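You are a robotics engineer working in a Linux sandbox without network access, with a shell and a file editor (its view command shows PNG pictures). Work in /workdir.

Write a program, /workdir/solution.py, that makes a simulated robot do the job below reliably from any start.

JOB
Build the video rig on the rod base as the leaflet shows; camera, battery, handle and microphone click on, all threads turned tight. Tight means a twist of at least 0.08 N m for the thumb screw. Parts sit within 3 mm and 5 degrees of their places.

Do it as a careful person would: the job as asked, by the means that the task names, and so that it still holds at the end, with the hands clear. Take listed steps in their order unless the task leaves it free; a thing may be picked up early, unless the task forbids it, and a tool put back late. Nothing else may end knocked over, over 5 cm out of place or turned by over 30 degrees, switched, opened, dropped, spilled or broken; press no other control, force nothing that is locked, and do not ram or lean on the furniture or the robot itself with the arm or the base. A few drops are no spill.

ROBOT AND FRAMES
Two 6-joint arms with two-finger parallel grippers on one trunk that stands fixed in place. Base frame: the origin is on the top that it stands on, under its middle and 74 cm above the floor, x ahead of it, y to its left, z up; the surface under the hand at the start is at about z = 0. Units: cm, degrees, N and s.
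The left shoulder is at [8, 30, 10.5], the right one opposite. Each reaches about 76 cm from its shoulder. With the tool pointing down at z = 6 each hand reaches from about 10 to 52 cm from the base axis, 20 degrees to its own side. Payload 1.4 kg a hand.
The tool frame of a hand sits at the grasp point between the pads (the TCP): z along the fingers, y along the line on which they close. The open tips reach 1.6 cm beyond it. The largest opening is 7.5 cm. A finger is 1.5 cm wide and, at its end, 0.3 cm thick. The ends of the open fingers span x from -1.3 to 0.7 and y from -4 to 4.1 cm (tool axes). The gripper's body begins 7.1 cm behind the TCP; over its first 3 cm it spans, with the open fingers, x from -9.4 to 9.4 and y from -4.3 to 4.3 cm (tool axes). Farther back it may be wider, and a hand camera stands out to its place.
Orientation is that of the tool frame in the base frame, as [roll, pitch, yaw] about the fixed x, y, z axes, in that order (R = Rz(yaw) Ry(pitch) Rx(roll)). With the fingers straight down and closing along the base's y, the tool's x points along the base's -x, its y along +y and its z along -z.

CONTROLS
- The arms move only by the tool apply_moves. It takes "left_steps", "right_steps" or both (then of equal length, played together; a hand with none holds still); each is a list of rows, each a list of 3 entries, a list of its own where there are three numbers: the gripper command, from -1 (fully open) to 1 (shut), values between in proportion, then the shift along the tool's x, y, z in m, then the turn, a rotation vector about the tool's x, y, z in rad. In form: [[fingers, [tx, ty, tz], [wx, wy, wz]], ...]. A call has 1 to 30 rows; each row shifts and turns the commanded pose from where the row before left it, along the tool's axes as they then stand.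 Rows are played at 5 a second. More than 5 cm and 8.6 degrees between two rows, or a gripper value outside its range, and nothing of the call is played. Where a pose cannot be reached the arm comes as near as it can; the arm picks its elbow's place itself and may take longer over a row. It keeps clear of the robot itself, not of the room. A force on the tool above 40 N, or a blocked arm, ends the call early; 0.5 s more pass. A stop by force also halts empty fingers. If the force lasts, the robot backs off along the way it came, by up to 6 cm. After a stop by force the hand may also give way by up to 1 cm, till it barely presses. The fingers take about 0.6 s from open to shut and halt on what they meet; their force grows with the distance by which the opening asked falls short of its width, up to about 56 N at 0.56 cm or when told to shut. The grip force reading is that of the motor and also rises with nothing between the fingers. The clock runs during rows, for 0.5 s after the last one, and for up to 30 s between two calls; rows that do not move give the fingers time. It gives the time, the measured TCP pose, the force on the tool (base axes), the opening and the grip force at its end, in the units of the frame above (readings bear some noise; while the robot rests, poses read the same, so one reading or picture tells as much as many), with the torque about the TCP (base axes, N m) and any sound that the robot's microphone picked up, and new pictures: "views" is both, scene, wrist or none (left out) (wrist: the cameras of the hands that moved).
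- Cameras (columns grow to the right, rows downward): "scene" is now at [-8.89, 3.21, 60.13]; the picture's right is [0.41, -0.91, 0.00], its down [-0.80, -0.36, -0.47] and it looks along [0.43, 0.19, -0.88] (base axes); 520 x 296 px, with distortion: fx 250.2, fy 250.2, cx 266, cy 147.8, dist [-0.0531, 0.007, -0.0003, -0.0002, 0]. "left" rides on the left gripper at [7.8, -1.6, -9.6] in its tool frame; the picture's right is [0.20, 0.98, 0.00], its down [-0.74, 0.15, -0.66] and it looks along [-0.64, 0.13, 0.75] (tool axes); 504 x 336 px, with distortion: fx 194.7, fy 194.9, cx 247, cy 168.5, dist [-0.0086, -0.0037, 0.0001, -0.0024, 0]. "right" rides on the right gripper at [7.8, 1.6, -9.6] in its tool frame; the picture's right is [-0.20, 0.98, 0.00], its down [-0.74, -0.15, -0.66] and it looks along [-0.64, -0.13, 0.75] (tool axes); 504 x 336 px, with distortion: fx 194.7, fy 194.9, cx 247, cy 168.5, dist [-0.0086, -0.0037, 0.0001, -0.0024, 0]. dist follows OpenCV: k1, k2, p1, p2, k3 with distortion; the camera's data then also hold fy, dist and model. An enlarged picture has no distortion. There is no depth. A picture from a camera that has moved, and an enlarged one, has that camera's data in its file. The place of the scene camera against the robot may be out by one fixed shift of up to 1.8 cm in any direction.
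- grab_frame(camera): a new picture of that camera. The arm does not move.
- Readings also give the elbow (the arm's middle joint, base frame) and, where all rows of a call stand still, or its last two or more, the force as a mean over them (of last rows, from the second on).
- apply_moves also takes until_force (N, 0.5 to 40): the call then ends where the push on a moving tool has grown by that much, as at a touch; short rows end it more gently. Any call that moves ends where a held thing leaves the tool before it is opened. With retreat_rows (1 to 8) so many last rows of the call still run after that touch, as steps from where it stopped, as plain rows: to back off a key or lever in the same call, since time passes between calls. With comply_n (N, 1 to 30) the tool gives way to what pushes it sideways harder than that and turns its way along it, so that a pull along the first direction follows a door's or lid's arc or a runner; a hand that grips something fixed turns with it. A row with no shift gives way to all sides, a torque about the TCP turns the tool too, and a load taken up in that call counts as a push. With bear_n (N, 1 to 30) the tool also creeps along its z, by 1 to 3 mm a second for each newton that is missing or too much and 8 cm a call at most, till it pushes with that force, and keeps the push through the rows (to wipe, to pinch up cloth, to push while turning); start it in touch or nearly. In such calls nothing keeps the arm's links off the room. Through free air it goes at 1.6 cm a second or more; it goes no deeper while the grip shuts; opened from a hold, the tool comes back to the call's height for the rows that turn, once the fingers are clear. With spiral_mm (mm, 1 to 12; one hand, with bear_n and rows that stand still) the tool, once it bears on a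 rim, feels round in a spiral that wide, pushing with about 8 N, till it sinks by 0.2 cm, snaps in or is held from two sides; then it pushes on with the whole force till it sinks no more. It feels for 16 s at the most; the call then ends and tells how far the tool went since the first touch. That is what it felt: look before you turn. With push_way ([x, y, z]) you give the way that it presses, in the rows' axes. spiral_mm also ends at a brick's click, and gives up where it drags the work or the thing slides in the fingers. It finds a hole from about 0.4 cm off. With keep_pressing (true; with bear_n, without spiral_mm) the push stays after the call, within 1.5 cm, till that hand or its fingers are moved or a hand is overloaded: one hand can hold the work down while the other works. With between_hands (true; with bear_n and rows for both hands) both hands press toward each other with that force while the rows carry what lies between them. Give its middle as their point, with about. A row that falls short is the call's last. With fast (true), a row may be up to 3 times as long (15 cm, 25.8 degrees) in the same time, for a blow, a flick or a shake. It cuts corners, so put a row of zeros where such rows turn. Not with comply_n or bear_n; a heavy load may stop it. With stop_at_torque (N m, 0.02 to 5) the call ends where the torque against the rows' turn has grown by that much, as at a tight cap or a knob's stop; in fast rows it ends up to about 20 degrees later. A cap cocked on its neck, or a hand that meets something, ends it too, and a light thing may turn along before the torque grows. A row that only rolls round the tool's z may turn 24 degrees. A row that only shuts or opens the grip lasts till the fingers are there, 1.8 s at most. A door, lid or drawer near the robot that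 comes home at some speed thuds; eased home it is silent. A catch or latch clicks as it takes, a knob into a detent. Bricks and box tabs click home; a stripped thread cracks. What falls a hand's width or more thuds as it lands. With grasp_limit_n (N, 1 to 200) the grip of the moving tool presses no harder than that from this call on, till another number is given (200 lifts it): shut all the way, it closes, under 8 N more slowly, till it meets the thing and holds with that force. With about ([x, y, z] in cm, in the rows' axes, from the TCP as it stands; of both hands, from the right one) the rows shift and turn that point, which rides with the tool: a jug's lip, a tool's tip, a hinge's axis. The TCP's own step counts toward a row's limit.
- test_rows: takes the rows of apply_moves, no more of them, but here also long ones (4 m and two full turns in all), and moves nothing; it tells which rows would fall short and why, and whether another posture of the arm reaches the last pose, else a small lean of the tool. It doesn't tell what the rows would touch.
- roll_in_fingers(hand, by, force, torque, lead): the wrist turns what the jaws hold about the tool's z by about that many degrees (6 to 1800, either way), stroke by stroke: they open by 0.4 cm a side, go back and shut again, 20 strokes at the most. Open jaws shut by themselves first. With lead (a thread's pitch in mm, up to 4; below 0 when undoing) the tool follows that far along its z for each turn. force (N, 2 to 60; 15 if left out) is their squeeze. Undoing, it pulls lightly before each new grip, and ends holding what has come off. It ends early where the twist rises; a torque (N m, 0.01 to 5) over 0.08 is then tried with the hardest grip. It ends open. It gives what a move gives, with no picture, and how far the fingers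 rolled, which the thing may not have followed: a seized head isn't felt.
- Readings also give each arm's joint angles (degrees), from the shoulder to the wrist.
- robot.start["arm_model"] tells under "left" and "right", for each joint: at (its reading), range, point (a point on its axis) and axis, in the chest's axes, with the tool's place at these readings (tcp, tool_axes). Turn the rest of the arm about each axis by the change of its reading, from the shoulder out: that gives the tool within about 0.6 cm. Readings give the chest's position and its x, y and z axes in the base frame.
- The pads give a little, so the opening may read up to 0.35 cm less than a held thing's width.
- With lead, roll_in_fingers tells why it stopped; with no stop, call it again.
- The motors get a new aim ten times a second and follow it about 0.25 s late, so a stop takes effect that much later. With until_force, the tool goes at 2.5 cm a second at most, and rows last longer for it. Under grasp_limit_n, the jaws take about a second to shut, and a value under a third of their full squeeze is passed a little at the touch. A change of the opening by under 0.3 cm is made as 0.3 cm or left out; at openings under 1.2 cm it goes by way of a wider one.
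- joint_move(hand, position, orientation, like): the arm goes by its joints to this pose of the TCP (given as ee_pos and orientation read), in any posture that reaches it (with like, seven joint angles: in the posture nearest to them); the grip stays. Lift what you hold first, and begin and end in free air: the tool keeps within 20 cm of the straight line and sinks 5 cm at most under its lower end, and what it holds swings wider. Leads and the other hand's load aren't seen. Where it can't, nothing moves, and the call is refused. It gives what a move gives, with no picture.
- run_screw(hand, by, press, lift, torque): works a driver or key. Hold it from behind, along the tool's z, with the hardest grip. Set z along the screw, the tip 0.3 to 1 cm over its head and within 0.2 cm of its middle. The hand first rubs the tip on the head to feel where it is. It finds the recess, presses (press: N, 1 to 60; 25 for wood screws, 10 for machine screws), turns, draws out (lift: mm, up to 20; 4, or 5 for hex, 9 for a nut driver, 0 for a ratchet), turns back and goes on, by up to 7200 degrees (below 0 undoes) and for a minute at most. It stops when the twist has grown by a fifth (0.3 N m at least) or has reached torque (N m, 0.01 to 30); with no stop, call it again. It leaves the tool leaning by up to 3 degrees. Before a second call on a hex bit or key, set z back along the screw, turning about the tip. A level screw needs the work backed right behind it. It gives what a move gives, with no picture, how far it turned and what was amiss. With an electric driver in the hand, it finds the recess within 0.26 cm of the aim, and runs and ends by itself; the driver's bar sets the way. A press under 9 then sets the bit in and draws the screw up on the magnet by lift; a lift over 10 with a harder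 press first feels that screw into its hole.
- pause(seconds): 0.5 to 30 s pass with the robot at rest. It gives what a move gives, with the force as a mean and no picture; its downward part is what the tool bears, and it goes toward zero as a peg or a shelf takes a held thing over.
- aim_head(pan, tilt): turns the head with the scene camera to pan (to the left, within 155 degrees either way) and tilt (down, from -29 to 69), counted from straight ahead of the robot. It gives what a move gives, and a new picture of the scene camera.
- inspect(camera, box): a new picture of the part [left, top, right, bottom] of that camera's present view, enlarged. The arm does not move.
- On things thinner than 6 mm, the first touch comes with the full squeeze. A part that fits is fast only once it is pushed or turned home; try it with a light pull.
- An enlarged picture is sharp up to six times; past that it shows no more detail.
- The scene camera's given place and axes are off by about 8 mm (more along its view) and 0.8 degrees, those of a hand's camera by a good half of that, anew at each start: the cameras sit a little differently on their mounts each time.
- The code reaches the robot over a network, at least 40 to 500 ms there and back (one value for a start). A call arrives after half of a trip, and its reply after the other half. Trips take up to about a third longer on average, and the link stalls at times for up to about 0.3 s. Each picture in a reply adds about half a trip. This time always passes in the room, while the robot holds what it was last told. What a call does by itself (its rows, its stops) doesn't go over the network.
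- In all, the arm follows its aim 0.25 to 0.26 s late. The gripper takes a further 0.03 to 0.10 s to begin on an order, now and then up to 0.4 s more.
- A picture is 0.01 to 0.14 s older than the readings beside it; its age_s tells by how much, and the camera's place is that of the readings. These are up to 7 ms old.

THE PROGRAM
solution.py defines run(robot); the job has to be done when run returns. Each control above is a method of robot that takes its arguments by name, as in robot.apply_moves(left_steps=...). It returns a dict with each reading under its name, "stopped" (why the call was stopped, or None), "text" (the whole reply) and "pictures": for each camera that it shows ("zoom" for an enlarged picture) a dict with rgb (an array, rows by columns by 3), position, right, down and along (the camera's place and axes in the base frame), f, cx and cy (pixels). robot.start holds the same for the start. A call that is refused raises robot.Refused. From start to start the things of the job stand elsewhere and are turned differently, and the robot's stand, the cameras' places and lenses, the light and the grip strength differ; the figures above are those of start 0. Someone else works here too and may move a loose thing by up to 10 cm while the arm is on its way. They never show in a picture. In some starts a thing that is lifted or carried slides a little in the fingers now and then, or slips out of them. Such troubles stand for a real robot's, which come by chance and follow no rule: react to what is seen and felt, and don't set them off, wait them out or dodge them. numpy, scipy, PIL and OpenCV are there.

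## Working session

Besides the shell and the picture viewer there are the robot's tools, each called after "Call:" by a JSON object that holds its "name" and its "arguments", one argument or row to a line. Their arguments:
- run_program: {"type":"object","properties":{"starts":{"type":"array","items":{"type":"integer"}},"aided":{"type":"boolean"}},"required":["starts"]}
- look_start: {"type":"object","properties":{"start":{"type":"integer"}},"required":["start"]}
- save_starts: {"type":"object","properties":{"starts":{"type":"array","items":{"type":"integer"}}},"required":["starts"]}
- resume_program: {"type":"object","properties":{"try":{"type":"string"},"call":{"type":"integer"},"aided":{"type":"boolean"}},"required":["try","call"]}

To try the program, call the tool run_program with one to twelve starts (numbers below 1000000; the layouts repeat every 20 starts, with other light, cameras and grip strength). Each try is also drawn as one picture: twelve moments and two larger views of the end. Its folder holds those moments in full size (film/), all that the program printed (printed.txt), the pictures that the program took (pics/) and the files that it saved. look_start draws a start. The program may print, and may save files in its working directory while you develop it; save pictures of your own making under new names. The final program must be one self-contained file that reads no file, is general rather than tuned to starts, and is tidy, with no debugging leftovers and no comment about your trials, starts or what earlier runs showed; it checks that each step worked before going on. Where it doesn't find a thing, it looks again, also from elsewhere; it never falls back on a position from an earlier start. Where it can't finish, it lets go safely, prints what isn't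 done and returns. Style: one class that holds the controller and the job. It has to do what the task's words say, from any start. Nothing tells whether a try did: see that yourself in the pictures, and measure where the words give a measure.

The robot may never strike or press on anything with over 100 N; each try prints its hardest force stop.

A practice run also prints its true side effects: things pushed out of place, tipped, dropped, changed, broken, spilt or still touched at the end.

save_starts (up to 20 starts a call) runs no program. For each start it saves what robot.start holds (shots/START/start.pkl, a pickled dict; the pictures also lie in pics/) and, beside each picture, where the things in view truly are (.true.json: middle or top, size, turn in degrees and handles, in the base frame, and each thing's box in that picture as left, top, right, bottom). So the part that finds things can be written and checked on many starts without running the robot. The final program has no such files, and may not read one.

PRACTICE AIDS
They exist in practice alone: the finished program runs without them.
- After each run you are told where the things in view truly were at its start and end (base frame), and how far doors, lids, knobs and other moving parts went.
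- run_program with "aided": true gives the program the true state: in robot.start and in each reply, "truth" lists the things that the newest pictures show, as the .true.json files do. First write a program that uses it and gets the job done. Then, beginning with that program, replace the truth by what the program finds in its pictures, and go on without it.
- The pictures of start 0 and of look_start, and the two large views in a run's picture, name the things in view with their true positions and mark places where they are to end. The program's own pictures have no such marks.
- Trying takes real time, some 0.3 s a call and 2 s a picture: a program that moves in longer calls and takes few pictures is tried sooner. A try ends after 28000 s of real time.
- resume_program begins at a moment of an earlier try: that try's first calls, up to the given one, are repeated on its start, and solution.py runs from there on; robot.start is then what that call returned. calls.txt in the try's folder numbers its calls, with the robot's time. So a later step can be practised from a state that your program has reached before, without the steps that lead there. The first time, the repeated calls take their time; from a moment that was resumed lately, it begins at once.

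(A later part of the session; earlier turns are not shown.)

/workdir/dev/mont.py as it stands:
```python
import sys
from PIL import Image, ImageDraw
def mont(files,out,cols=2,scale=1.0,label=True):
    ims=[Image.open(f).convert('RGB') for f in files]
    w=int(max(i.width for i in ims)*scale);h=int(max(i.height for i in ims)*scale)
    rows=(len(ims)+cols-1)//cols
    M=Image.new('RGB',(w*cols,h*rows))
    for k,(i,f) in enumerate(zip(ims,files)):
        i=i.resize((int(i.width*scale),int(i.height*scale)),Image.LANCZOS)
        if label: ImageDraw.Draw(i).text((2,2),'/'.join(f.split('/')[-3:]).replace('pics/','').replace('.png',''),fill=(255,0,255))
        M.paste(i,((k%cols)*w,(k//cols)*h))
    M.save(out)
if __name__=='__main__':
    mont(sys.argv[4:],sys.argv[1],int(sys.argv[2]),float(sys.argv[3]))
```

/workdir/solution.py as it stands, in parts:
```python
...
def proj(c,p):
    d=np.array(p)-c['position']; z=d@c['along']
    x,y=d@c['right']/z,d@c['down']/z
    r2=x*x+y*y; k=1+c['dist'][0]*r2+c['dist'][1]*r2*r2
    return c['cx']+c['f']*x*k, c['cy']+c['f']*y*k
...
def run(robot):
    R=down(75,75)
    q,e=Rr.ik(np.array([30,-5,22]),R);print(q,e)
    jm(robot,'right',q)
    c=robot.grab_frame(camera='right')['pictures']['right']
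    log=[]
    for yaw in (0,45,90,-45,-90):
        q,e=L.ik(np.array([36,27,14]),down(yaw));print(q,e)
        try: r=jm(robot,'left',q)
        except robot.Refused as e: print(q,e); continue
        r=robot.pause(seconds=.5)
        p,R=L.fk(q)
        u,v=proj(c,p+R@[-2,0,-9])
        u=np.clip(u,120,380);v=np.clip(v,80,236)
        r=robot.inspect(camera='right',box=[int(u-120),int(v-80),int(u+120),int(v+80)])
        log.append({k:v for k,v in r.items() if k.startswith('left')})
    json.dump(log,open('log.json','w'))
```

Call:
{"name": "run_program", "arguments": {
  "starts": [10],
  "aided": true
}}

```text
start 10: the program ran to its end; ended at 16 s after 17 calls; force stops 0; side effects: none; picture: runs/013_start10/film.png
truly, at the start (base frame, cm): rig rod middle [33.6, 20.0, 2.3], turned -90.0 degrees; rig rod middle [46.3, 22.7, 1.5], turned -174.0 degrees; lens support middle [24.0, 27.9, 2.8], turned -103.0 degrees; matte box hood middle [22.9, 17.8, 6.1], turned 82.0 degrees; orange filter slide middle [43.0, 2.8, 5.8], turned -90.0 degrees; green filter slide middle [43.0, -2.8, 5.8], turned -90.0 degrees; thumb screw middle [49.4, 0.9, 1.8], turned -162.0 degrees; thumb screw middle [49.7, -14.5, 1.8], turned -163.0 degrees; box camera middle [20.8, -40.5, 3.6], turned 42.0 degrees; block battery middle [44.2, -41.5, 2.8], turned -178.0 degrees; top handle middle [42.7, -51.4, 2.1], turned -138.0 degrees; rig microphone middle [50.7, -33.0, 1.7], turned -87.0 degrees; blue lead middle [42.0, 36.0, 0.3]; red lead middle [42.0, 40.0, 0.3]; rod base middle [30.0, -18.0, 2.8], turned -90.0 degrees; blue plug middle [25.0, 36.0, 0.6], turned -90.0 degrees
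truly, at the end (base frame, cm): rig rod middle [33.6, 20.0, 2.3], turned -90.0 degrees; rig rod middle [46.3, 22.7, 1.5], turned -174.0 degrees; lens support middle [24.0, 27.9, 2.8], turned -103.0 degrees; matte box hood middle [22.9, 17.8, 6.1], turned 82.0 degrees; orange filter slide middle [43.0, 2.8, 5.8], turned -90.0 degrees; green filter slide middle [43.0, -2.8, 5.8], turned -90.0 degrees; thumb screw middle [49.4, 0.9, 1.8], turned -162.0 degrees; thumb screw middle [49.7, -14.5, 1.8], turned -163.0 degrees; box camera middle [20.8, -40.5, 3.6], turned 42.0 degrees; block battery middle [44.2, -41.5, 2.8], turned -178.0 degrees; rig microphone middle [50.7, -33.0, 1.7], turned -87.0 degrees; blue lead middle [42.0, 36.0, 0.3]; blue plug middle [25.0, 36.0, 0.6], turned -90.0 degrees; red lead middle [42.0, 40.0, 0.3]; video rig work board middle [35.5, -11.5, 1.5], turned -90.0 degrees; red plug middle [25.0, 40.0, 0.6], turned -90.0 degrees
[ 27.74431307 -25.39950616   0.         131.61554747   5.33228044
  44.81697211 -15.65266069] 2.6959607209689677e-11
[ 4.9783223  16.29378282  0.         82.48867864 81.22052092 89.99415737
  4.98006136] 3.8074937642917813e-13
[-0.20420318 13.03455245  0.         86.6131889  80.35580039 89.99387212
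 44.79753588] 6.693973912014017e-11
[-2.685473    6.17133365  0.         94.67454119 79.15791533 89.99325141
 87.31626606] 4.982967474593804e-13
[ 10.45893203  14.31486766   0.          85.01555126  80.67195523
  89.99402086 -34.53932892] 8.99993122804321e-14
[ 13.86522473   8.09231338   0.          92.50406907  79.40559956
  89.99349659 -76.13303621] 3.262618896288742e-14
```

```bash
cd /workdir; python3 dev/mont.py /tmp/m.png 3 1 $(ls runs/013*/pics/*.png | grep -v 000_)
```

```text
(no output)
```

View /tmp/m.png

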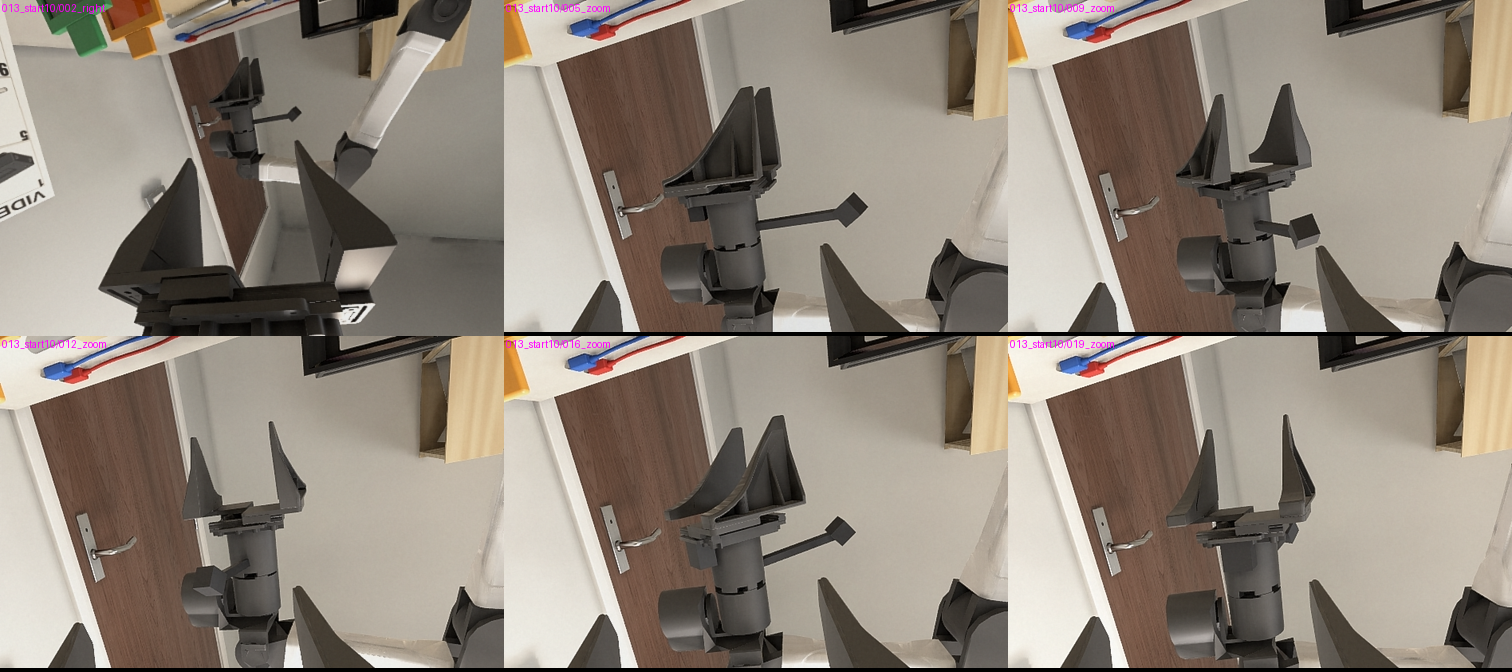

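```bash
cd /workdir; cat > /tmp/r.py <<'E'
import cv2,json,numpy as np,glob
from scipy.spatial.transform import Rotation as Rot
d='runs/013_start10/'
log=json.load(open(d+'log.json'));fs=sorted(glob.glob(d+'pics/*zoom.png'))
outs=[]
for k,axes,off in ((0,(0,2),[0,-4.2,0]),(0,(0,2),[0,0,0]),(2,(1,2),[0,0,0]),(4,(1,2),[-9,0,0])):
    im=cv2.imread(fs[k]);c=json.load(open(fs[k][:-3]+'json'))
    p=np.array(log[k]['left_ee_pos']);R=Rot.from_euler('xyz',log[k]['left_orientation'],degrees=True).as_matrix()
    s=24
    a,b=np.meshgrid(np.arange(-14*s,12*s)/s,np.arange(-24*s,5*s)/s)
    P=np.zeros(a.shape+(3,))+off;P[...,axes[0]]=a;P[...,axes[1]]=b
    D=P@R.T+p-c['position'];z=D@c['along']
    w=cv2.remap(im,np.float32(D@c['right']/z*c['f']+c['cx']),np.float32(D@c['down']/z*c['f']+c['cy']),cv2.INTER_CUBIC)
    w=np.clip(255*(w/255.)**.6,0,255).astype(np.uint8)
    for x in range(-14,12,2):
        for y in range(-24,5,2):
            cv2.circle(w,((x+14)*s,(y+24)*s),2 if x==0 or y==0 else 1,(0,0,255),-1)
        cv2.putText(w,str(x),((x+14)*s,12),0,.4,(255,0,0))
    for y in range(-24,5,2): cv2.putText(w,str(y),(0,(y+24)*s),0,.4,(255,0,0))
    outs.append(w)
cv2.imwrite('/tmp/m.png',np.vstack([np.hstack(outs[:2]),np.hstack(outs[2:])]))
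E
python3 /tmp/r.py
```

```text
Traceback (most recent call last):
  File "/tmp/r.py", line 8, in <module>
    p=np.array(log[k]['left_ee_pos']);R=Rot.from_euler('xyz',log[k]['left_orientation'],degrees=True).as_matrix()
               ~~~~~~^^^^^^^^^^^^^^^
KeyError: 'left_ee_pos'
```

View /tmp/m.png

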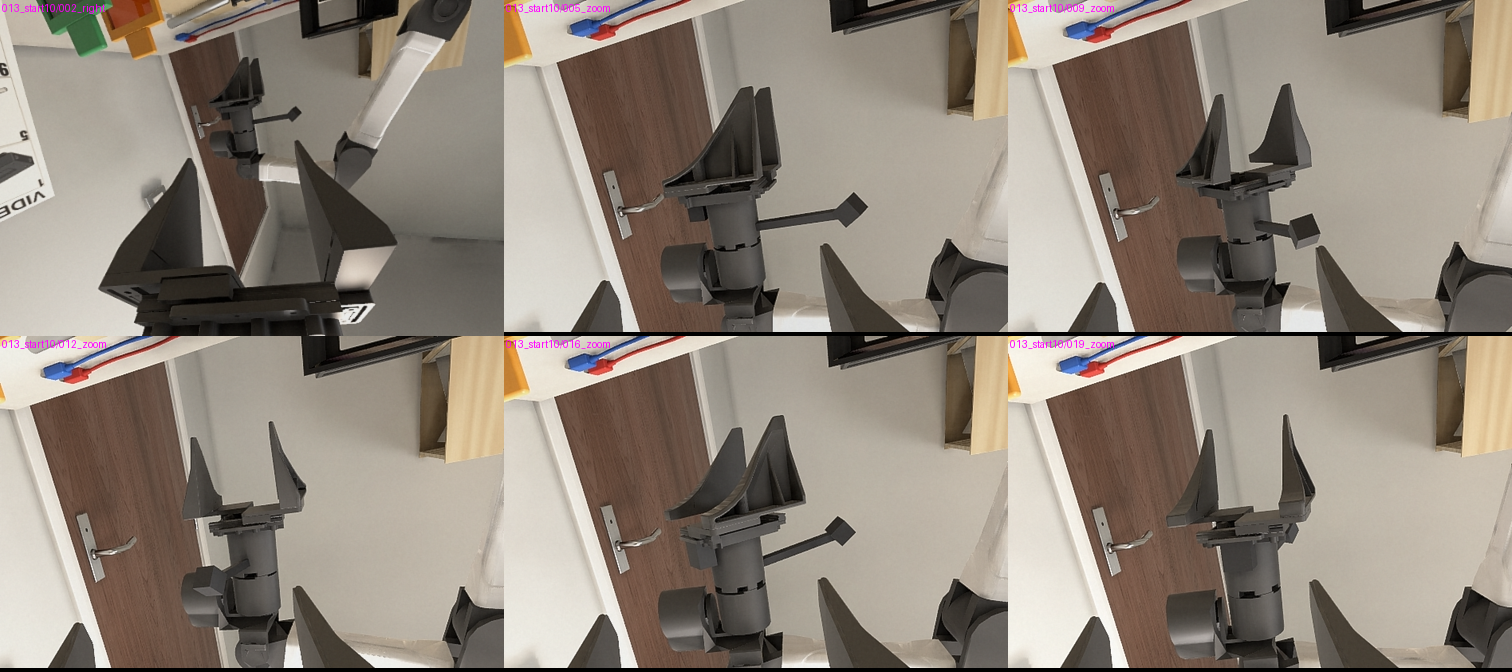

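```bash
cd /workdir; sed -i "s|    p=np.array(log.*|    p=np.array([36,27,14]);R=Rot.from_euler('xyz',[180,0,180+(0,45,90,-45,-90)[k]],degrees=True).as_matrix()|" /tmp/r.py; python3 /tmp/r.py && cp /tmp/m.png /tmp/grip.png
```

```text
(no output)
```

View /tmp/grip.png

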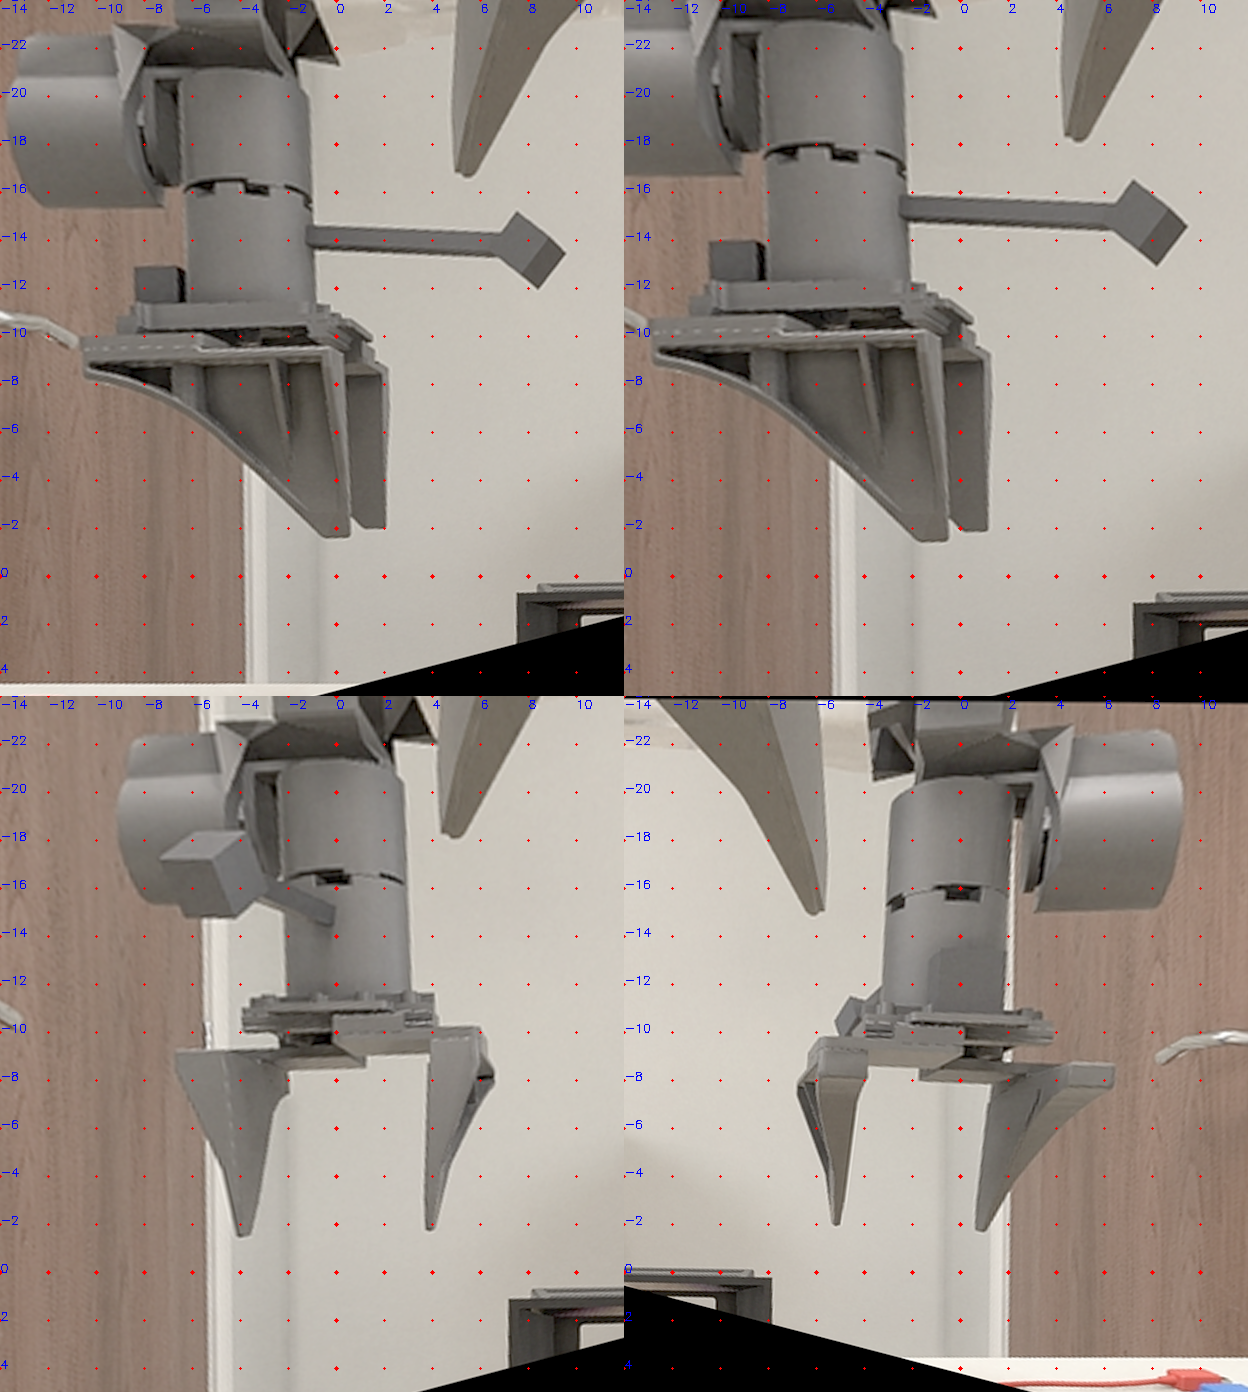

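```bash
cd /workdir
cat > dev/k2.py <<'E'
import numpy as np
from scipy.spatial.transform import Rotation as Rot
def rot(axis,a):
    a=np.asarray(a,float);c,s=np.cos(a),np.sin(a)
    i,j=(axis+1)%3,(axis+2)%3
    R=np.zeros(a.shape+(3,3));R[...,axis,axis]=1;R[...,i,i]=c;R[...,j,j]=c;R[...,i,j]=-s;R[...,j,i]=s
    return R
BASE={'left':np.array([6,30,10.5]),'right':np.array([6,-30,10.5])}
L1,L2,L3,BEND=26.4,25.23,7.4,np.radians(13.77);TOOL=np.array([4.4,0,16.6])
def canon(h,j):
    j=np.radians(j);s=-1 if h=='left' else 1
    return np.array([s*j[0],j[1],j[3],j[4],s*(j[5]-np.pi/2),s*j[6]])
def fk(h,q):
    q=np.asarray(q);a,b,c,d,e,f=np.moveaxis(q,-1,0)
    r=2+L1*np.sin(b)+L2*np.sin(b+c-BEND)+L3*np.sin(b+c+d)
    z=L1*np.cos(b)+L2*np.cos(b+c-BEND)+L3*np.cos(b+c+d)
    R=rot(2,a)@rot(1,b+c+d)@rot(0,e)@rot(2,f)
    T=np.zeros(q.shape[:-1]+(4,4));T[...,3,3]=1;T[...,:3,:3]=R
    T[...,:3,3]=BASE[h]+np.stack([r*np.cos(a),r*np.sin(a),z],-1)+R@TOOL
    return T
def ik(h,T):
    R=T[...,:3,:3];W=T[...,:3,3]-R@TOOL-BASE[h]
    a=np.arctan2(W[...,1],W[...,0]);M=rot(2,-a)@R
    e=-np.arcsin(np.clip(M[...,1,2],-1,1));s=np.arctan2(M[...,0,2],M[...,2,2]);f=np.arctan2(M[...,1,0],M[...,1,1])
    s=np.where(s<-np.pi/2+1,s+2*np.pi,s)
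    r=np.hypot(W[...,0],W[...,1])-2-L3*np.sin(s);z=W[...,2]-L3*np.cos(s)
    k=np.arccos(np.clip((r*r+z*z-L1*L1-L2*L2)/(2*L1*L2),-1,1))
    b=np.arctan2(r,z)-np.arctan2(L2*np.sin(k),L1+L2*np.cos(k))
    return np.stack([a,b,k+BEND,s-b-k-BEND,e,f],-1)
def pose(r,h):
    T=np.eye(4);T[:3,:3]=Rot.from_euler('xyz',r[h+'_orientation'],degrees=True).as_matrix();T[:3,3]=r[h+'_ee_pos'];return T
def row(A,B,g):
    D=np.linalg.inv(A)@B
    return [g,list(D[:3,3]/100),list(Rot.from_matrix(D[:3,:3]).as_rotvec())]
E
cat > solution.py <<'E'
import numpy as np, json, os, time, sys
sys.path.insert(0,'/workdir/dev')
from k2 import *
np.set_printoptions(precision=2,suppress=True,linewidth=200)
def run(robot):
    h='left';r=robot.start
    T=pose(r,h);print(np.degrees(ik(h,T)),np.degrees(canon(h,r[h+'_joint angles'])))
    def go(rows,tag):
        r=robot.apply_moves(left_steps=rows);P=pose(r,h)
        print(tag,r['t'],'cmd',T[:3,3],'pos err',P[:3,3]-T[:3,3],'q err',np.degrees(ik(h,P)-ik(h,T)),'F',r[h+'_contact_force'],r['stopped'])
        return r
    def by(d,n=1):
        nonlocal T
        rows=[]
        for i in range(n):
            B=T.copy();B[:3,3]+=np.array(d)/n;rows.append(row(T,B,-1));T=B
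        return go(rows,str(d))
    r=by([0,0,0]);print(r['text']);by([0,0,0])
    by([-10,0,2],5);by([0,0,0]);by([0,0,0],5)
    for i in range(8): by([0,.1,0])
    for i in range(8): by([0,-.1,0])
    for i in range(6): by([0,0,.1])
    for i in range(8): by([0,0,-.1])
    by([0,-10,0],5);by([10,0,0],5);by([0,0,-3],3);by([0,0,3],3)
    r=robot.pause(seconds=5);print(pose(r,h)[:3,3]-T[:3,3])
E

```

```text
(no output)
```

Call:
{"name": "run_program", "arguments": {
  "starts": [14],
  "aided": true
}}

```text
start 14: the program ran to its end; ended at 41 s after 40 calls; force stops 0; side effects: none; picture: runs/014_start14/film.png
truly, at the start (base frame, cm): rig rod middle [23.5, -7.9, 1.5], turned 1.0 degrees; rig rod middle [44.3, 11.5, 1.5], turned -105.0 degrees; lens support middle [22.8, 11.5, 2.8], turned 38.0 degrees; matte box hood middle [33.7, 18.8, 6.1], turned 94.0 degrees; orange filter slide middle [43.0, -7.2, 5.8], turned -90.0 degrees; green filter slide middle [43.0, -12.8, 5.8], turned -90.0 degrees; thumb screw middle [50.1, -20.3, 1.8], turned 150.0 degrees; box camera middle [17.4, -52.9, 3.3], turned -9.0 degrees; block battery middle [45.1, -49.9, 2.8], turned -160.0 degrees; top handle middle [42.1, -56.7, 2.1], turned -179.0 degrees; rig microphone middle [43.6, -32.7, 2.0], turned -1.0 degrees; red lead middle [42.0, 30.0, 0.3]; blue lead middle [42.0, 26.0, 0.3]; rod base middle [30.0, -28.0, 2.8], turned -90.0 degrees; video rig work board middle [35.5, -21.5, 1.5], turned -90.0 degrees; red plug middle [25.0, 30.0, 0.6], turned -90.0 degrees
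truly, at the end (base frame, cm): rig rod middle [23.5, -7.9, 1.5], turned 1.0 degrees; rig rod middle [44.3, 11.5, 1.5], turned -105.0 degrees; lens support middle [22.8, 11.5, 2.8], turned 38.0 degrees; matte box hood middle [33.7, 18.8, 6.1], turned 94.0 degrees; orange filter slide middle [43.0, -7.2, 5.8], turned -90.0 degrees; green filter slide middle [43.0, -12.8, 5.8], turned -90.0 degrees; thumb screw middle [50.1, -20.3, 1.8], turned 150.0 degrees; box camera middle [17.4, -52.9, 3.3], turned -9.0 degrees; block battery middle [45.1, -49.9, 2.8], turned -160.0 degrees; top handle middle [42.1, -56.7, 2.1], turned -179.0 degrees; rig microphone middle [43.6, -32.7, 2.0], turned -1.0 degrees; rod base middle [30.0, -28.0, 2.8], turned -90.0 degrees; blue lead middle [42.0, 26.0, 0.3]; video rig work board middle [35.5, -21.5, 1.5], turned -90.0 degrees; red lead middle [42.0, 30.0, 0.3]; blue plug middle [25.0, 26.0, 0.6], turned -90.0 degrees
] F [-0.9, 1.0, 0.1] None
[0, 0, 0.1] 19.1 cmd [29.6  29.66 13.85] pos err [ 0.03  0.09 -0.16] q err [ 0.24  0.14  0.23 -0.28  0.1   0.24] F [-0.1, 1.1, 0.0] None
[0, 0, 0.1] 19.9 cmd [29.6  29.66 13.95] pos err [-0.01  0.08 -0.21] q err [ 0.22  0.14  0.37 -0.31  0.1   0.22] F [0.6, -0.3, -1.1] None
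[0, 0, 0.1] 20.6 cmd [29.6  29.66 14.05] pos err [-0.02  0.13 -0.18] q err [ 0.28  0.12  0.32 -0.24 -0.    0.18] F [-1.1, -0.8, -1.7] None
[0, 0, 0.1] 21.4 cmd [29.6  29.66 14.15] pos err [-0.02  0.01 -0.21] q err [ 0.08  0.12  0.39 -0.31  0.1   0.08] F [-0.5, -0.6, -1.4] None
[0, 0, 0.1] 22.2 cmd [29.6  29.66 14.25] pos err [-0.04  0.04 -0.21] q err [ 0.14  0.07  0.44 -0.31  0.1   0.14] F [-0.2, 0.4, 0.0] None
[0, 0, 0.1] 23.0 cmd [29.6  29.66 14.35] pos err [-0.01  0.01 -0.21] q err [ 0.08  0.04  0.45 -0.4   0.1   0.08] F [-1.1, 0.6, 0.3] None
[0, 0, -0.1] 24.0 cmd [29.6  29.66 14.25] pos err [-0.02  0.03 -0.09] q err [ 0.12  0.04  0.19 -0.12  0.1   0.12] F [-0.2, 1.1, -0.7] None
[0, 0, -0.1] 24.8 cmd [29.6  29.66 14.15] pos err [0.   0.01 0.  ] q err [ 0.08  0.09 -0.07  0.08  0.1   0.08] F [1.0, -0.1, 0.0] None
[0, 0, -0.1] 25.7 cmd [29.6  29.66 14.05] pos err [0.   0.05 0.05] q err [ 0.16  0.09 -0.19  0.2   0.1   0.16] F [0.1, 0.9, 0.8] None
[0, 0, -0.1] 26.5 cmd [29.6  29.66 13.95] pos err [0.   0.   0.05] q err [ 0.06  0.09 -0.19  0.2   0.1   0.06] F [2.6, 0.9, 0.7] None
[0, 0, -0.1] 27.3 cmd [29.6  29.66 13.85] pos err [-0.03  0.04  0.01] q err [ 0.14  0.11 -0.1   0.19  0.1   0.14] F [1.3, 0.3, 0.7] None
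[0, 0, -0.1] 28.1 cmd [29.6  29.66 13.75] pos err [-0.04 -0.01 -0.02] q err [ 0.04  0.09 -0.01  0.12  0.1   0.04] F [1.5, -0.6, 0.8] None
[0, 0, -0.1] 28.9 cmd [29.6  29.66 13.65] pos err [-0.06  0.03 -0.07] q err [0.12 0.04 0.15 0.   0.1  0.12] F [1.5, 0.2, 0.4] None
[0, 0, -0.1] 29.7 cmd [29.6  29.66 13.55] pos err [-0.02  0.07 -0.03] q err [0.22 0.04 0.04 0.01 0.1  0.12] F [3.5, 0.4, 1.4] None
[0, -10, 0] 31.3 cmd [29.6  19.66 13.55] pos err [-0.28  0.02 -0.01] q err [-0.08 -0.54  0.64 -0.04  0.13 -0.08] F [-1.7, 1.5, -1.3] None
[10, 0, 0] 32.8 cmd [39.6  19.66 13.55] pos err [-0.13 -0.13  0.02] q err [-0.19 -0.38  0.51 -0.26  0.07 -0.29] F [-5.7, 1.4, -2.5] None
[0, 0, -3] 34.0 cmd [39.6  19.66 10.55] pos err [-0.04 -0.16 -0.02] q err [-0.18  0.18 -0.19  0.17  0.15 -0.18] F [2.5, -1.3, 1.8] None
[0, 0, 3] 35.2 cmd [39.6  19.66 13.55] pos err [-0.04 -0.02  0.01] q err [ 0.02 -0.36  0.48 -0.37  0.14  0.02] F [-3.7, -0.1, -1.5] None
[-0.02 -0.02  0.11]
```

```bash
cd /workdir; cut -c1-170 runs/014_start14/printed.txt | head -48
```

```text
[-0.43 25.15 75.72 80.12  0.21 -0.33] [-0.4 25.1 75.7 80.1  0.2 -0.4]
[0, 0, 0] 0.8 cmd [39.6  29.66 11.75] pos err [ 0.   -0.03  0.  ] q err [-0.04  0.   -0.    0.    0.   -0.04] F [0.2, -0.1, -0.1] None
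t: 0.8
left_ee_pos: [39.6, 29.63, 11.75]
left_orientation: [-179.8, -1.0, 179.9]
left_contact_force: [0.2, -0.1, -0.1]
left_mean force: [-0.08, -0.07, 0.12]
left_wrist_torque: [0.01, 0.0, 0.0]
left_grip_width: 7.5
left_grip_force: 0.1
left_joint angles: [0.5, 25.1, 0.0, 75.7, 80.1, 89.7, 0.4]
left_elbow: [19.2, 29.9, 34.4]
right_ee_pos: [39.69, -29.64, 12.2]
right_orientation: [179.8, -1.4, -180.0]
right_contact_force: [0.4, -0.2, 0.2]
right_mean force: [-0.43, 0.06, -0.19]
right_wrist_torque: [0.02, 0.02, 0.0]
right_grip_width: 7.5
right_grip_force: 0.1
right_joint angles: [0.5, 25.9, 0.0, 73.6, 81.9, 89.8, 0.5]
right_elbow: [19.49, -29.92, 34.21]
left joints allow a turn about the tool's z of: [120.0, -120.0]
chest position: [0.0, -0.0, 10.49]
chest axes: [[1.0, 0.0, 0.0], [0.0, 1.0, 0.0], [0.0, 0.0, 1.0]]
head pan, tilt: [-20.7, 53.2]
[0, 0, 0] 1.6 cmd [39.6  29.66 11.75] pos err [ 0.   -0.03  0.  ] q err [-0.04  0.   -0.    0.    0.   -0.04] F [-0.1, -0.7, 0.0] None
[-10, 0, 2] 3.2 cmd [29.6  29.66 13.75] pos err [ 0.17  0.01 -0.08] q err [ 0.08  0.18 -0.05 -0.34  0.1   0.08] F [3.1, -0.2, 1.4] None
[0, 0, 0] 4.0 cmd [29.6  29.66 13.75] pos err [ 0.12  0.03 -0.1 ] q err [ 0.06  0.25 -0.04 -0.21 -0.    0.06] F [1.5, 0.6, 0.7] None
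[0, 0, 0] 5.6 cmd [29.6  29.66 13.75] pos err [ 0.12  0.03 -0.11] q err [ 0.06  0.25 -0.02 -0.24 -0.    0.06] F [0.4, -0.1, 0.3] None
[0, 0.1, 0] 6.3 cmd [29.6  29.76 13.75] pos err [ 0.1  -0.06 -0.07] q err [-0.12  0.12  0.01 -0.23  0.   -0.12] F [1.1, 0.3, 0.0] None
[0, 0.1, 0] 7.2 cmd [29.6  29.86 13.75] pos err [ 0.06 -0.09 -0.05] q err [-0.18  0.13 -0.02 -0.11  0.   -0.18] F [1.1, -0.5, 0.4] None
[0, 0.1, 0] 8.0 cmd [29.6  29.96 13.75] pos err [ 0.08 -0.11 -0.07] q err [-0.22  0.17 -0.02 -0.15  0.   -0.22] F [0.2, 0.5, -0.6] None
[0, 0.1, 0] 8.8 cmd [29.6  30.06 13.75] pos err [ 0.08 -0.07 -0.07] q err [-0.13  0.17 -0.02 -0.15  0.   -0.23] F [0.4, -0.3, -0.8] None
[0, 0.1, 0] 9.6 cmd [29.6  30.16 13.75] pos err [ 0.09 -0.04 -0.02] q err [-0.07  0.19 -0.16 -0.04  0.   -0.17] F [-1.2, -1.1, -0.8] None
[0, 0.1, 0] 10.3 cmd [29.6  30.26 13.75] pos err [ 0.1  -0.09 -0.03] q err [-0.17  0.12 -0.08 -0.14  0.01 -0.27] F [-0.1, 0.2, 0.0] None
[0, 0.1, 0] 11.1 cmd [29.6  30.36 13.75] pos err [ 0.05 -0.09 -0.03] q err [-0.17  0.1  -0.04 -0.06  0.   -0.27] F [1.0, 0.0, -0.2] None
[0, 0.1, 0] 11.9 cmd [29.6  30.46 13.75] pos err [ 0.07 -0.12 -0.05] q err [-0.24  0.14 -0.04 -0.11  0.   -0.24] F [2.1, -0.4, 0.6] None
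[0, -0.1, 0] 12.7 cmd [29.6  30.36 13.75] pos err [ 0.04 -0.04 -0.04] q err [-0.08  0.08  0.   -0.09  0.   -0.08] F [1.2, -0.3, -0.3] None
[0, -0.1, 0] 13.5 cmd [29.6  30.26 13.75] pos err [ 0.05 -0.01 -0.04] q err [-0.04  0.11 -0.02 -0.09 -0.    0.06] F [-0.2, -0.4, -0.7] None
[0, -0.1, 0] 14.3 cmd [29.6  30.16 13.75] pos err [ 0.05  0.05 -0.04] q err [ 0.14  0.11 -0.02 -0.08  0.1   0.24] F [0.2, 0.6, -0.7] None
[0, -0.1, 0] 15.1 cmd [29.6  30.06 13.75] pos err [ 0.03  0.12 -0.04] q err [ 0.3   0.07  0.02 -0.09  0.09  0.3 ] F [-0.2, -0.1, -0.4] None
[0, -0.1, 0] 15.9 cmd [29.6  29.96 13.75] pos err [ 0.05  0.12 -0.06] q err [ 0.3   0.11  0.03 -0.13  0.09  0.3 ] F [0.8, -0.2, 0.9] None
[0, -0.1, 0] 16.7 cmd [29.6  29.86 13.75] pos err [ 0.04  0.15 -0.05] q err [ 0.32  0.08  0.03 -0.11 -0.    0.22] F [0.2, 0.0, 0.8] None
[0, -0.1, 0] 17.5 cmd [29.6  29.76 13.75] pos err [ 0.05  0.12 -0.05] q err [ 0.3   0.1   0.   -0.11  0.09  0.3 ] F [1.6, 1.4, 0.6] None
[0, -0.1, 0] 18.3 cmd [29.6  29.66 13.75] pos err [ 0.05  0.1  -0.07] q err [ 0.26  0.19 -0.02 -0.07  0.1   0.26] F [-0.9, 1.0, 0.1] None
[0, 0, 0.1] 19.1 cmd [29.6  29.66 13.85] pos err [ 0.03  0.09 -0.16] q err [ 0.24  0.14  0.23 -0.28  0.1   0.24] F [-0.1, 1.1, 0.0] None
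[0, 0, 0.1] 19.9 cmd [29.6  29.66 13.95] pos err [-0.01  0.08 -0.21] q err [ 0.22  0.14  0.37 -0.31  0.1   0.22] F [0.6, -0.3, -1.1] None
[0, 0, 0.1] 20.6 cmd [29.6  29.66 14.05] pos err [-0.02  0.13 -0.18] q err [ 0.28  0.12  0.32 -0.24 -0.    0.18] F [-1.1, -0.8, -1.7] None
```

```bash
cd /workdir; cat >> dev/k2.py <<'E'
LO=np.radians([-148,-88,2,-88,-88,-118]);HI=np.radians([148,118,175,88,88,118])
def ok(h,T,m=4):
    q=ik(h,T);return np.all((q>LO+np.radians(m))&(q<HI-np.radians(m)),-1)&(q[...,2]>np.radians(25))
def tool(yaw,lean=0,side=0):
    return rot(2,np.radians(yaw))@rot(1,np.radians(180-lean))@rot(0,np.radians(side))
def mk(R,p):
    T=np.eye(4);T[:3,:3]=R;T[:3,3]=p;return T
def proj(c,p):
    d=np.array(p)-c['position']; z=d@c['along']
    x,y=d@c['right']/z,d@c['down']/z
    r2=x*x+y*y; k=1+c['dist'][0]*r2+c['dist'][1]*r2*r2 if 'dist' in c else 1
    return c['cx']+c['f']*x*k, c['cy']+c['f']*y*k
def goq(robot,h,q0,q1,g=-1):
    n=int(np.abs(q1-q0).max()/np.radians(3))+1
    Ts=fk(h,np.linspace(q0,q1,n+1));rows=[row(a,b,g) for a,b in zip(Ts[:-1],Ts[1:])]
    for i in range(0,n,30): r=robot.apply_moves(**{h+'_steps':rows[i:i+30]})
    return r
E
cat > solution.py <<'E'
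import numpy as np, json, os, time, sys, pickle
sys.path.insert(0,'/workdir/dev')
from k2 import *
np.set_printoptions(precision=2,suppress=True,linewidth=200)
def run(robot):
    r=robot.start
    Q={h:ik(h,pose(r,h)) for h in ('left','right')}
    def go(h,q):
        for t in (np.r_[Q[h][0],np.radians([0,70,60]),Q[h][4:]],np.r_[q[0],np.radians([0,70,60]),q[4:]],q):
            r=goq(robot,h,Q[h],t);Q[h]=ik(h,pose(r,h))
        return robot.pause(seconds=.5)
    park={h:np.radians([s*90,0,70,60,0,0]) for h,s in (('left',1),('right',-1))}
    for h in park: go(h,park[h])
    r=robot.aim_head(pan=0,tilt=55);T=r['truth']
    b=[t for t in T if 'orange' in t['name']][0]['centre'];b=np.array([b[0]-13,b[1]-20.8,2.8])
    T=[t for t in T if not any(k in t['name'] for k in ('lead','plug','board','green','rod','leaf'))]+[dict(name='base',centre=list(b))]
    log=[];last=None
    for t in T:
        p=np.array(t['centre']);h='left' if p[1]>0 else 'right'
        if last and last!=h: go(last,park[last])
        last=h
        az=np.degrees(np.arctan2(p[1]-BASE[h][1],p[0]-6))
        for dy,lean in ((-70,15),(0,35),(70,15)):
          for lean in (lean,lean+10,lean+20,lean-10):
            R=tool(az+dy,lean,0)
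            cam=np.array([7.8,-1.6 if h=='left' else 1.6,-9.6]);ray=np.array([-.38,.07 if h=='left' else -.07,.92])
            for dist in (24,26,28,30,32,34):
                P=mk(R,p-R@(cam+ray*dist))
                if P[2,3]>13.5: break
            if ok(h,P): break
          else: continue
          r=go(h,ik(h,P))
          c=robot.grab_frame(camera=h)['pictures'][h]
          u,v=proj(c,p);w=dict(base=110,thumb=42).get(t['name'].split()[0],75)
          u=np.clip(u,w,503-w);v=np.clip(v,w*2/3,335-w*2/3)
          z=robot.inspect(camera=h,box=[int(u-w),int(v-w*2/3),int(u+w),int(v+w*2/3)])['pictures']['zoom']
          log.append(dict(t=t,h=h,full=c,zoom=z,T=pose(r,h)))
    pickle.dump((b,log),open('log.pkl','wb'))
E
```

```text
(no output)
```

Call:
{"name": "run_program", "arguments": {
  "starts": [1,9],
  "aided": true
}}

```text
start 1: the program ran to its end; ended at 384 s after 159 calls; force stops 0; side effects: none; picture: runs/015_start1/film.png
truly, at the start (base frame, cm): rig rod middle [28.8, 34.5, 1.5], turned 21.0 degrees; rig rod middle [48.0, 36.4, 1.5], turned -78.0 degrees; lens support middle [24.9, 24.2, 2.8], turned 157.0 degrees; matte box hood middle [29.3, 51.0, 6.1], turned 143.0 degrees; orange filter slide middle [43.0, 27.8, 5.8], turned -90.0 degrees; green filter slide middle [43.0, 22.2, 5.8], turned -90.0 degrees; thumb screw middle [50.2, -0.8, 1.8], turned -68.0 degrees; thumb screw middle [50.4, 21.0, 1.8], turned -175.0 degrees; box camera middle [22.2, -15.5, 3.6], turned 165.0 degrees; block battery middle [47.5, -20.7, 2.8], turned -71.0 degrees; top handle middle [37.0, -13.0, 3.8], turned -90.0 degrees; rig microphone middle [41.7, 2.2, 2.0], turned 0.0 degrees; white lead middle [42.0, -33.0, 0.3];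 green lead middle [42.0, -36.5, 0.3]; yellow lead middle [42.0, -40.0, 0.3]; video rig work board middle [35.5, 13.5, 1.5], turned -90.0 degrees
truly, at the end (base frame, cm): rig rod middle [28.8, 34.5, 1.5], turned 21.0 degrees; rig rod middle [48.0, 36.4, 1.5], turned -78.0 degrees; lens support middle [24.9, 24.2, 2.8], turned 157.0 degrees; matte box hood middle [29.3, 51.0, 6.1], turned 143.0 degrees; orange filter slide middle [43.0, 27.8, 5.8], turned -90.0 degrees; green filter slide middle [43.0, 22.2, 5.8], turned -90.0 degrees; thumb screw middle [50.2, -0.8, 1.8], turned -68.0 degrees; thumb screw middle [50.4, 21.0, 1.8], turned -175.0 degrees; box camera middle [22.2, -15.5, 3.6], turned 165.0 degrees; block battery middle [47.5, -20.7, 2.8], turned -71.0 degrees; top handle middle [37.0, -13.0, 3.8], turned -90.0 degrees; rig microphone middle [41.7, 2.2, 2.0], turned 0.0 degrees; rod base middle [30.0, 7.0, 2.8], turned -90.0 degrees; video rig work board middle [35.5, 13.5, 1.5], turned -90.0 degrees; white plug middle [25.0, -33.0, 0.6], turned -90.0 degrees; video rig leaflet middle [65.4, 16.1, 13.3], turned -86.0 degrees

start 9: the program ran to its end; ended at 384 s after 151 calls; force stops 0; side effects: none; picture: runs/015_start9/film.png
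truly, at the start (base frame, cm): rig rod middle [26.7, 8.8, 1.5], turned -118.0 degrees; rig rod middle [47.9, 28.4, 1.5], turned -163.0 degrees; lens support middle [35.4, 29.0, 2.8], turned -128.0 degrees; matte box hood middle [22.9, 32.6, 6.1], turned 61.0 degrees; orange filter slide middle [43.0, 12.8, 5.8], turned -90.0 degrees; green filter slide middle [43.0, 7.2, 5.8], turned -90.0 degrees; thumb screw middle [49.8, -4.6, 1.8], turned 161.0 degrees; thumb screw middle [37.8, 18.3, 1.8], turned -76.0 degrees; box camera middle [20.6, -28.3, 3.6], turned -116.0 degrees; block battery middle [52.3, -27.4, 2.6], turned 0.0 degrees; top handle middle [38.1, -31.4, 2.1], turned -170.0 degrees; rig microphone middle [46.0, -19.1, 3.3], turned -90.0 degrees; blue lead middle [42.0, 46.0, 0.3]; white lead middle [42.0, -48.0, 0.3]; red lead middle [42.0, 50.0, 0.3]; blue plug middle [25.0, 46.0, 0.6], turned -90.0 degrees
truly, at the end (base frame, cm): rig rod middle [26.7, 8.8, 1.5], turned -118.0 degrees; rig rod middle [47.9, 28.4, 1.5], turned -163.0 degrees; lens support middle [35.4, 29.0, 2.8], turned -128.0 degrees; matte box hood middle [22.9, 32.6, 6.1], turned 61.0 degrees; orange filter slide middle [43.0, 12.8, 5.8], turned -90.0 degrees; green filter slide middle [43.0, 7.2, 5.8], turned -90.0 degrees; thumb screw middle [49.8, -4.6, 1.8], turned 161.0 degrees; thumb screw middle [37.8, 18.3, 1.8], turned -76.0 degrees; box camera middle [20.6, -28.3, 3.6], turned -116.0 degrees; block battery middle [52.3, -27.4, 2.6], turned 0.0 degrees; top handle middle [38.1, -31.4, 2.1], turned -170.0 degrees; rig microphone middle [46.0, -19.1, 3.3], turned -90.0 degrees; rod base middle [30.0, -8.0, 2.8], turned -90.0 degrees; video rig work board middle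 [35.5, -1.5, 1.5], turned -90.0 degrees; video rig leaflet middle [64.4, 1.5, 13.3], turned -87.0 degrees; red plug middle [25.0, 50.0, 0.6], turned -90.0 degrees
```

```bash
cd /workdir; ls runs/015*/pics/*zoom.png | wc -l; python3 dev/mont.py /tmp/m.png 4 .85 $(ls runs/015_start1/pics/*zoom.png)
```

```text
40
```

View /tmp/m.png

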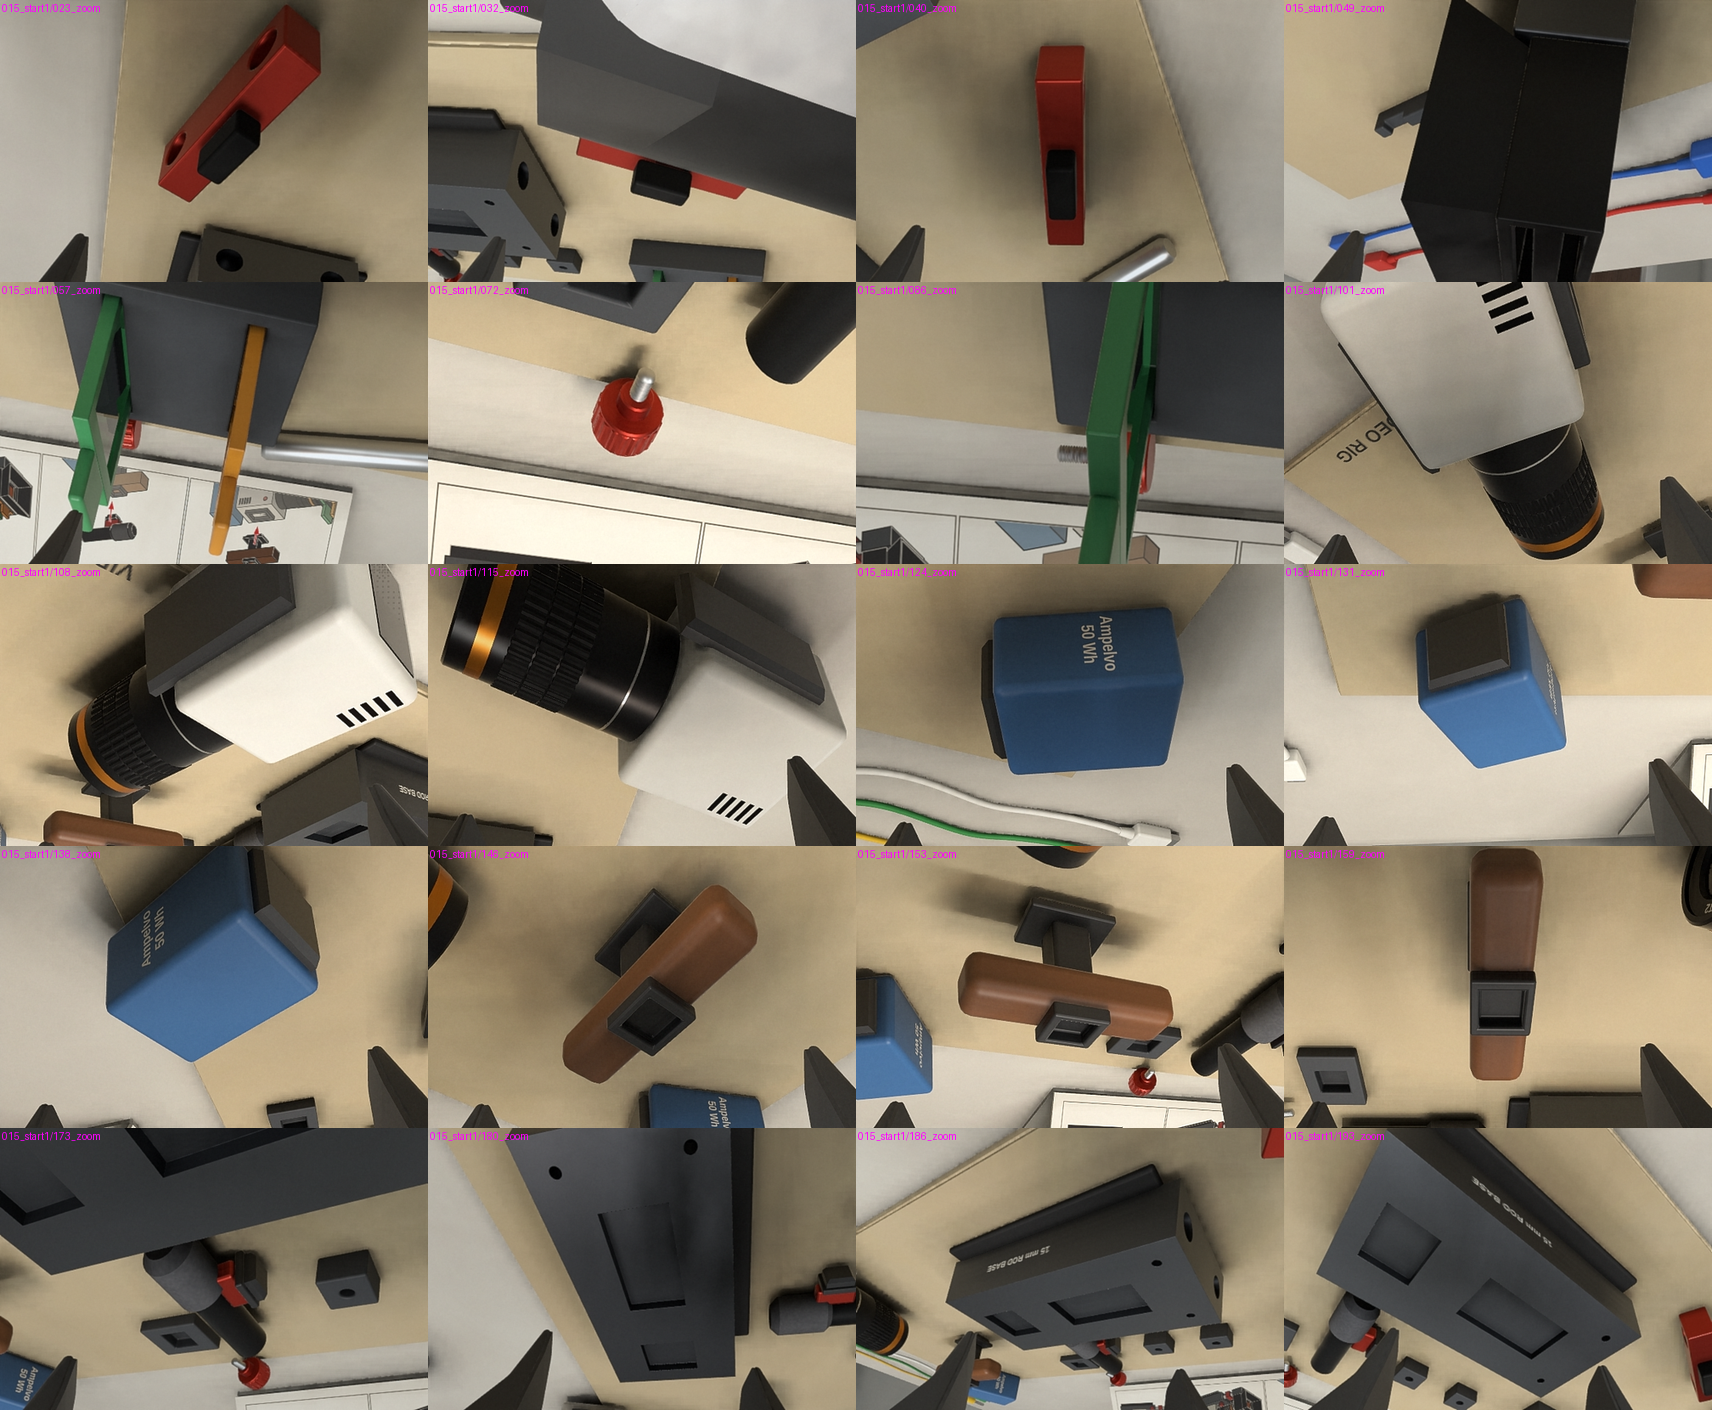

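```bash
cd /workdir; python3 dev/mont.py /tmp/m.png 4 .85 $(ls runs/015_start9/pics/*zoom.png)
```

```text
(no output)
```

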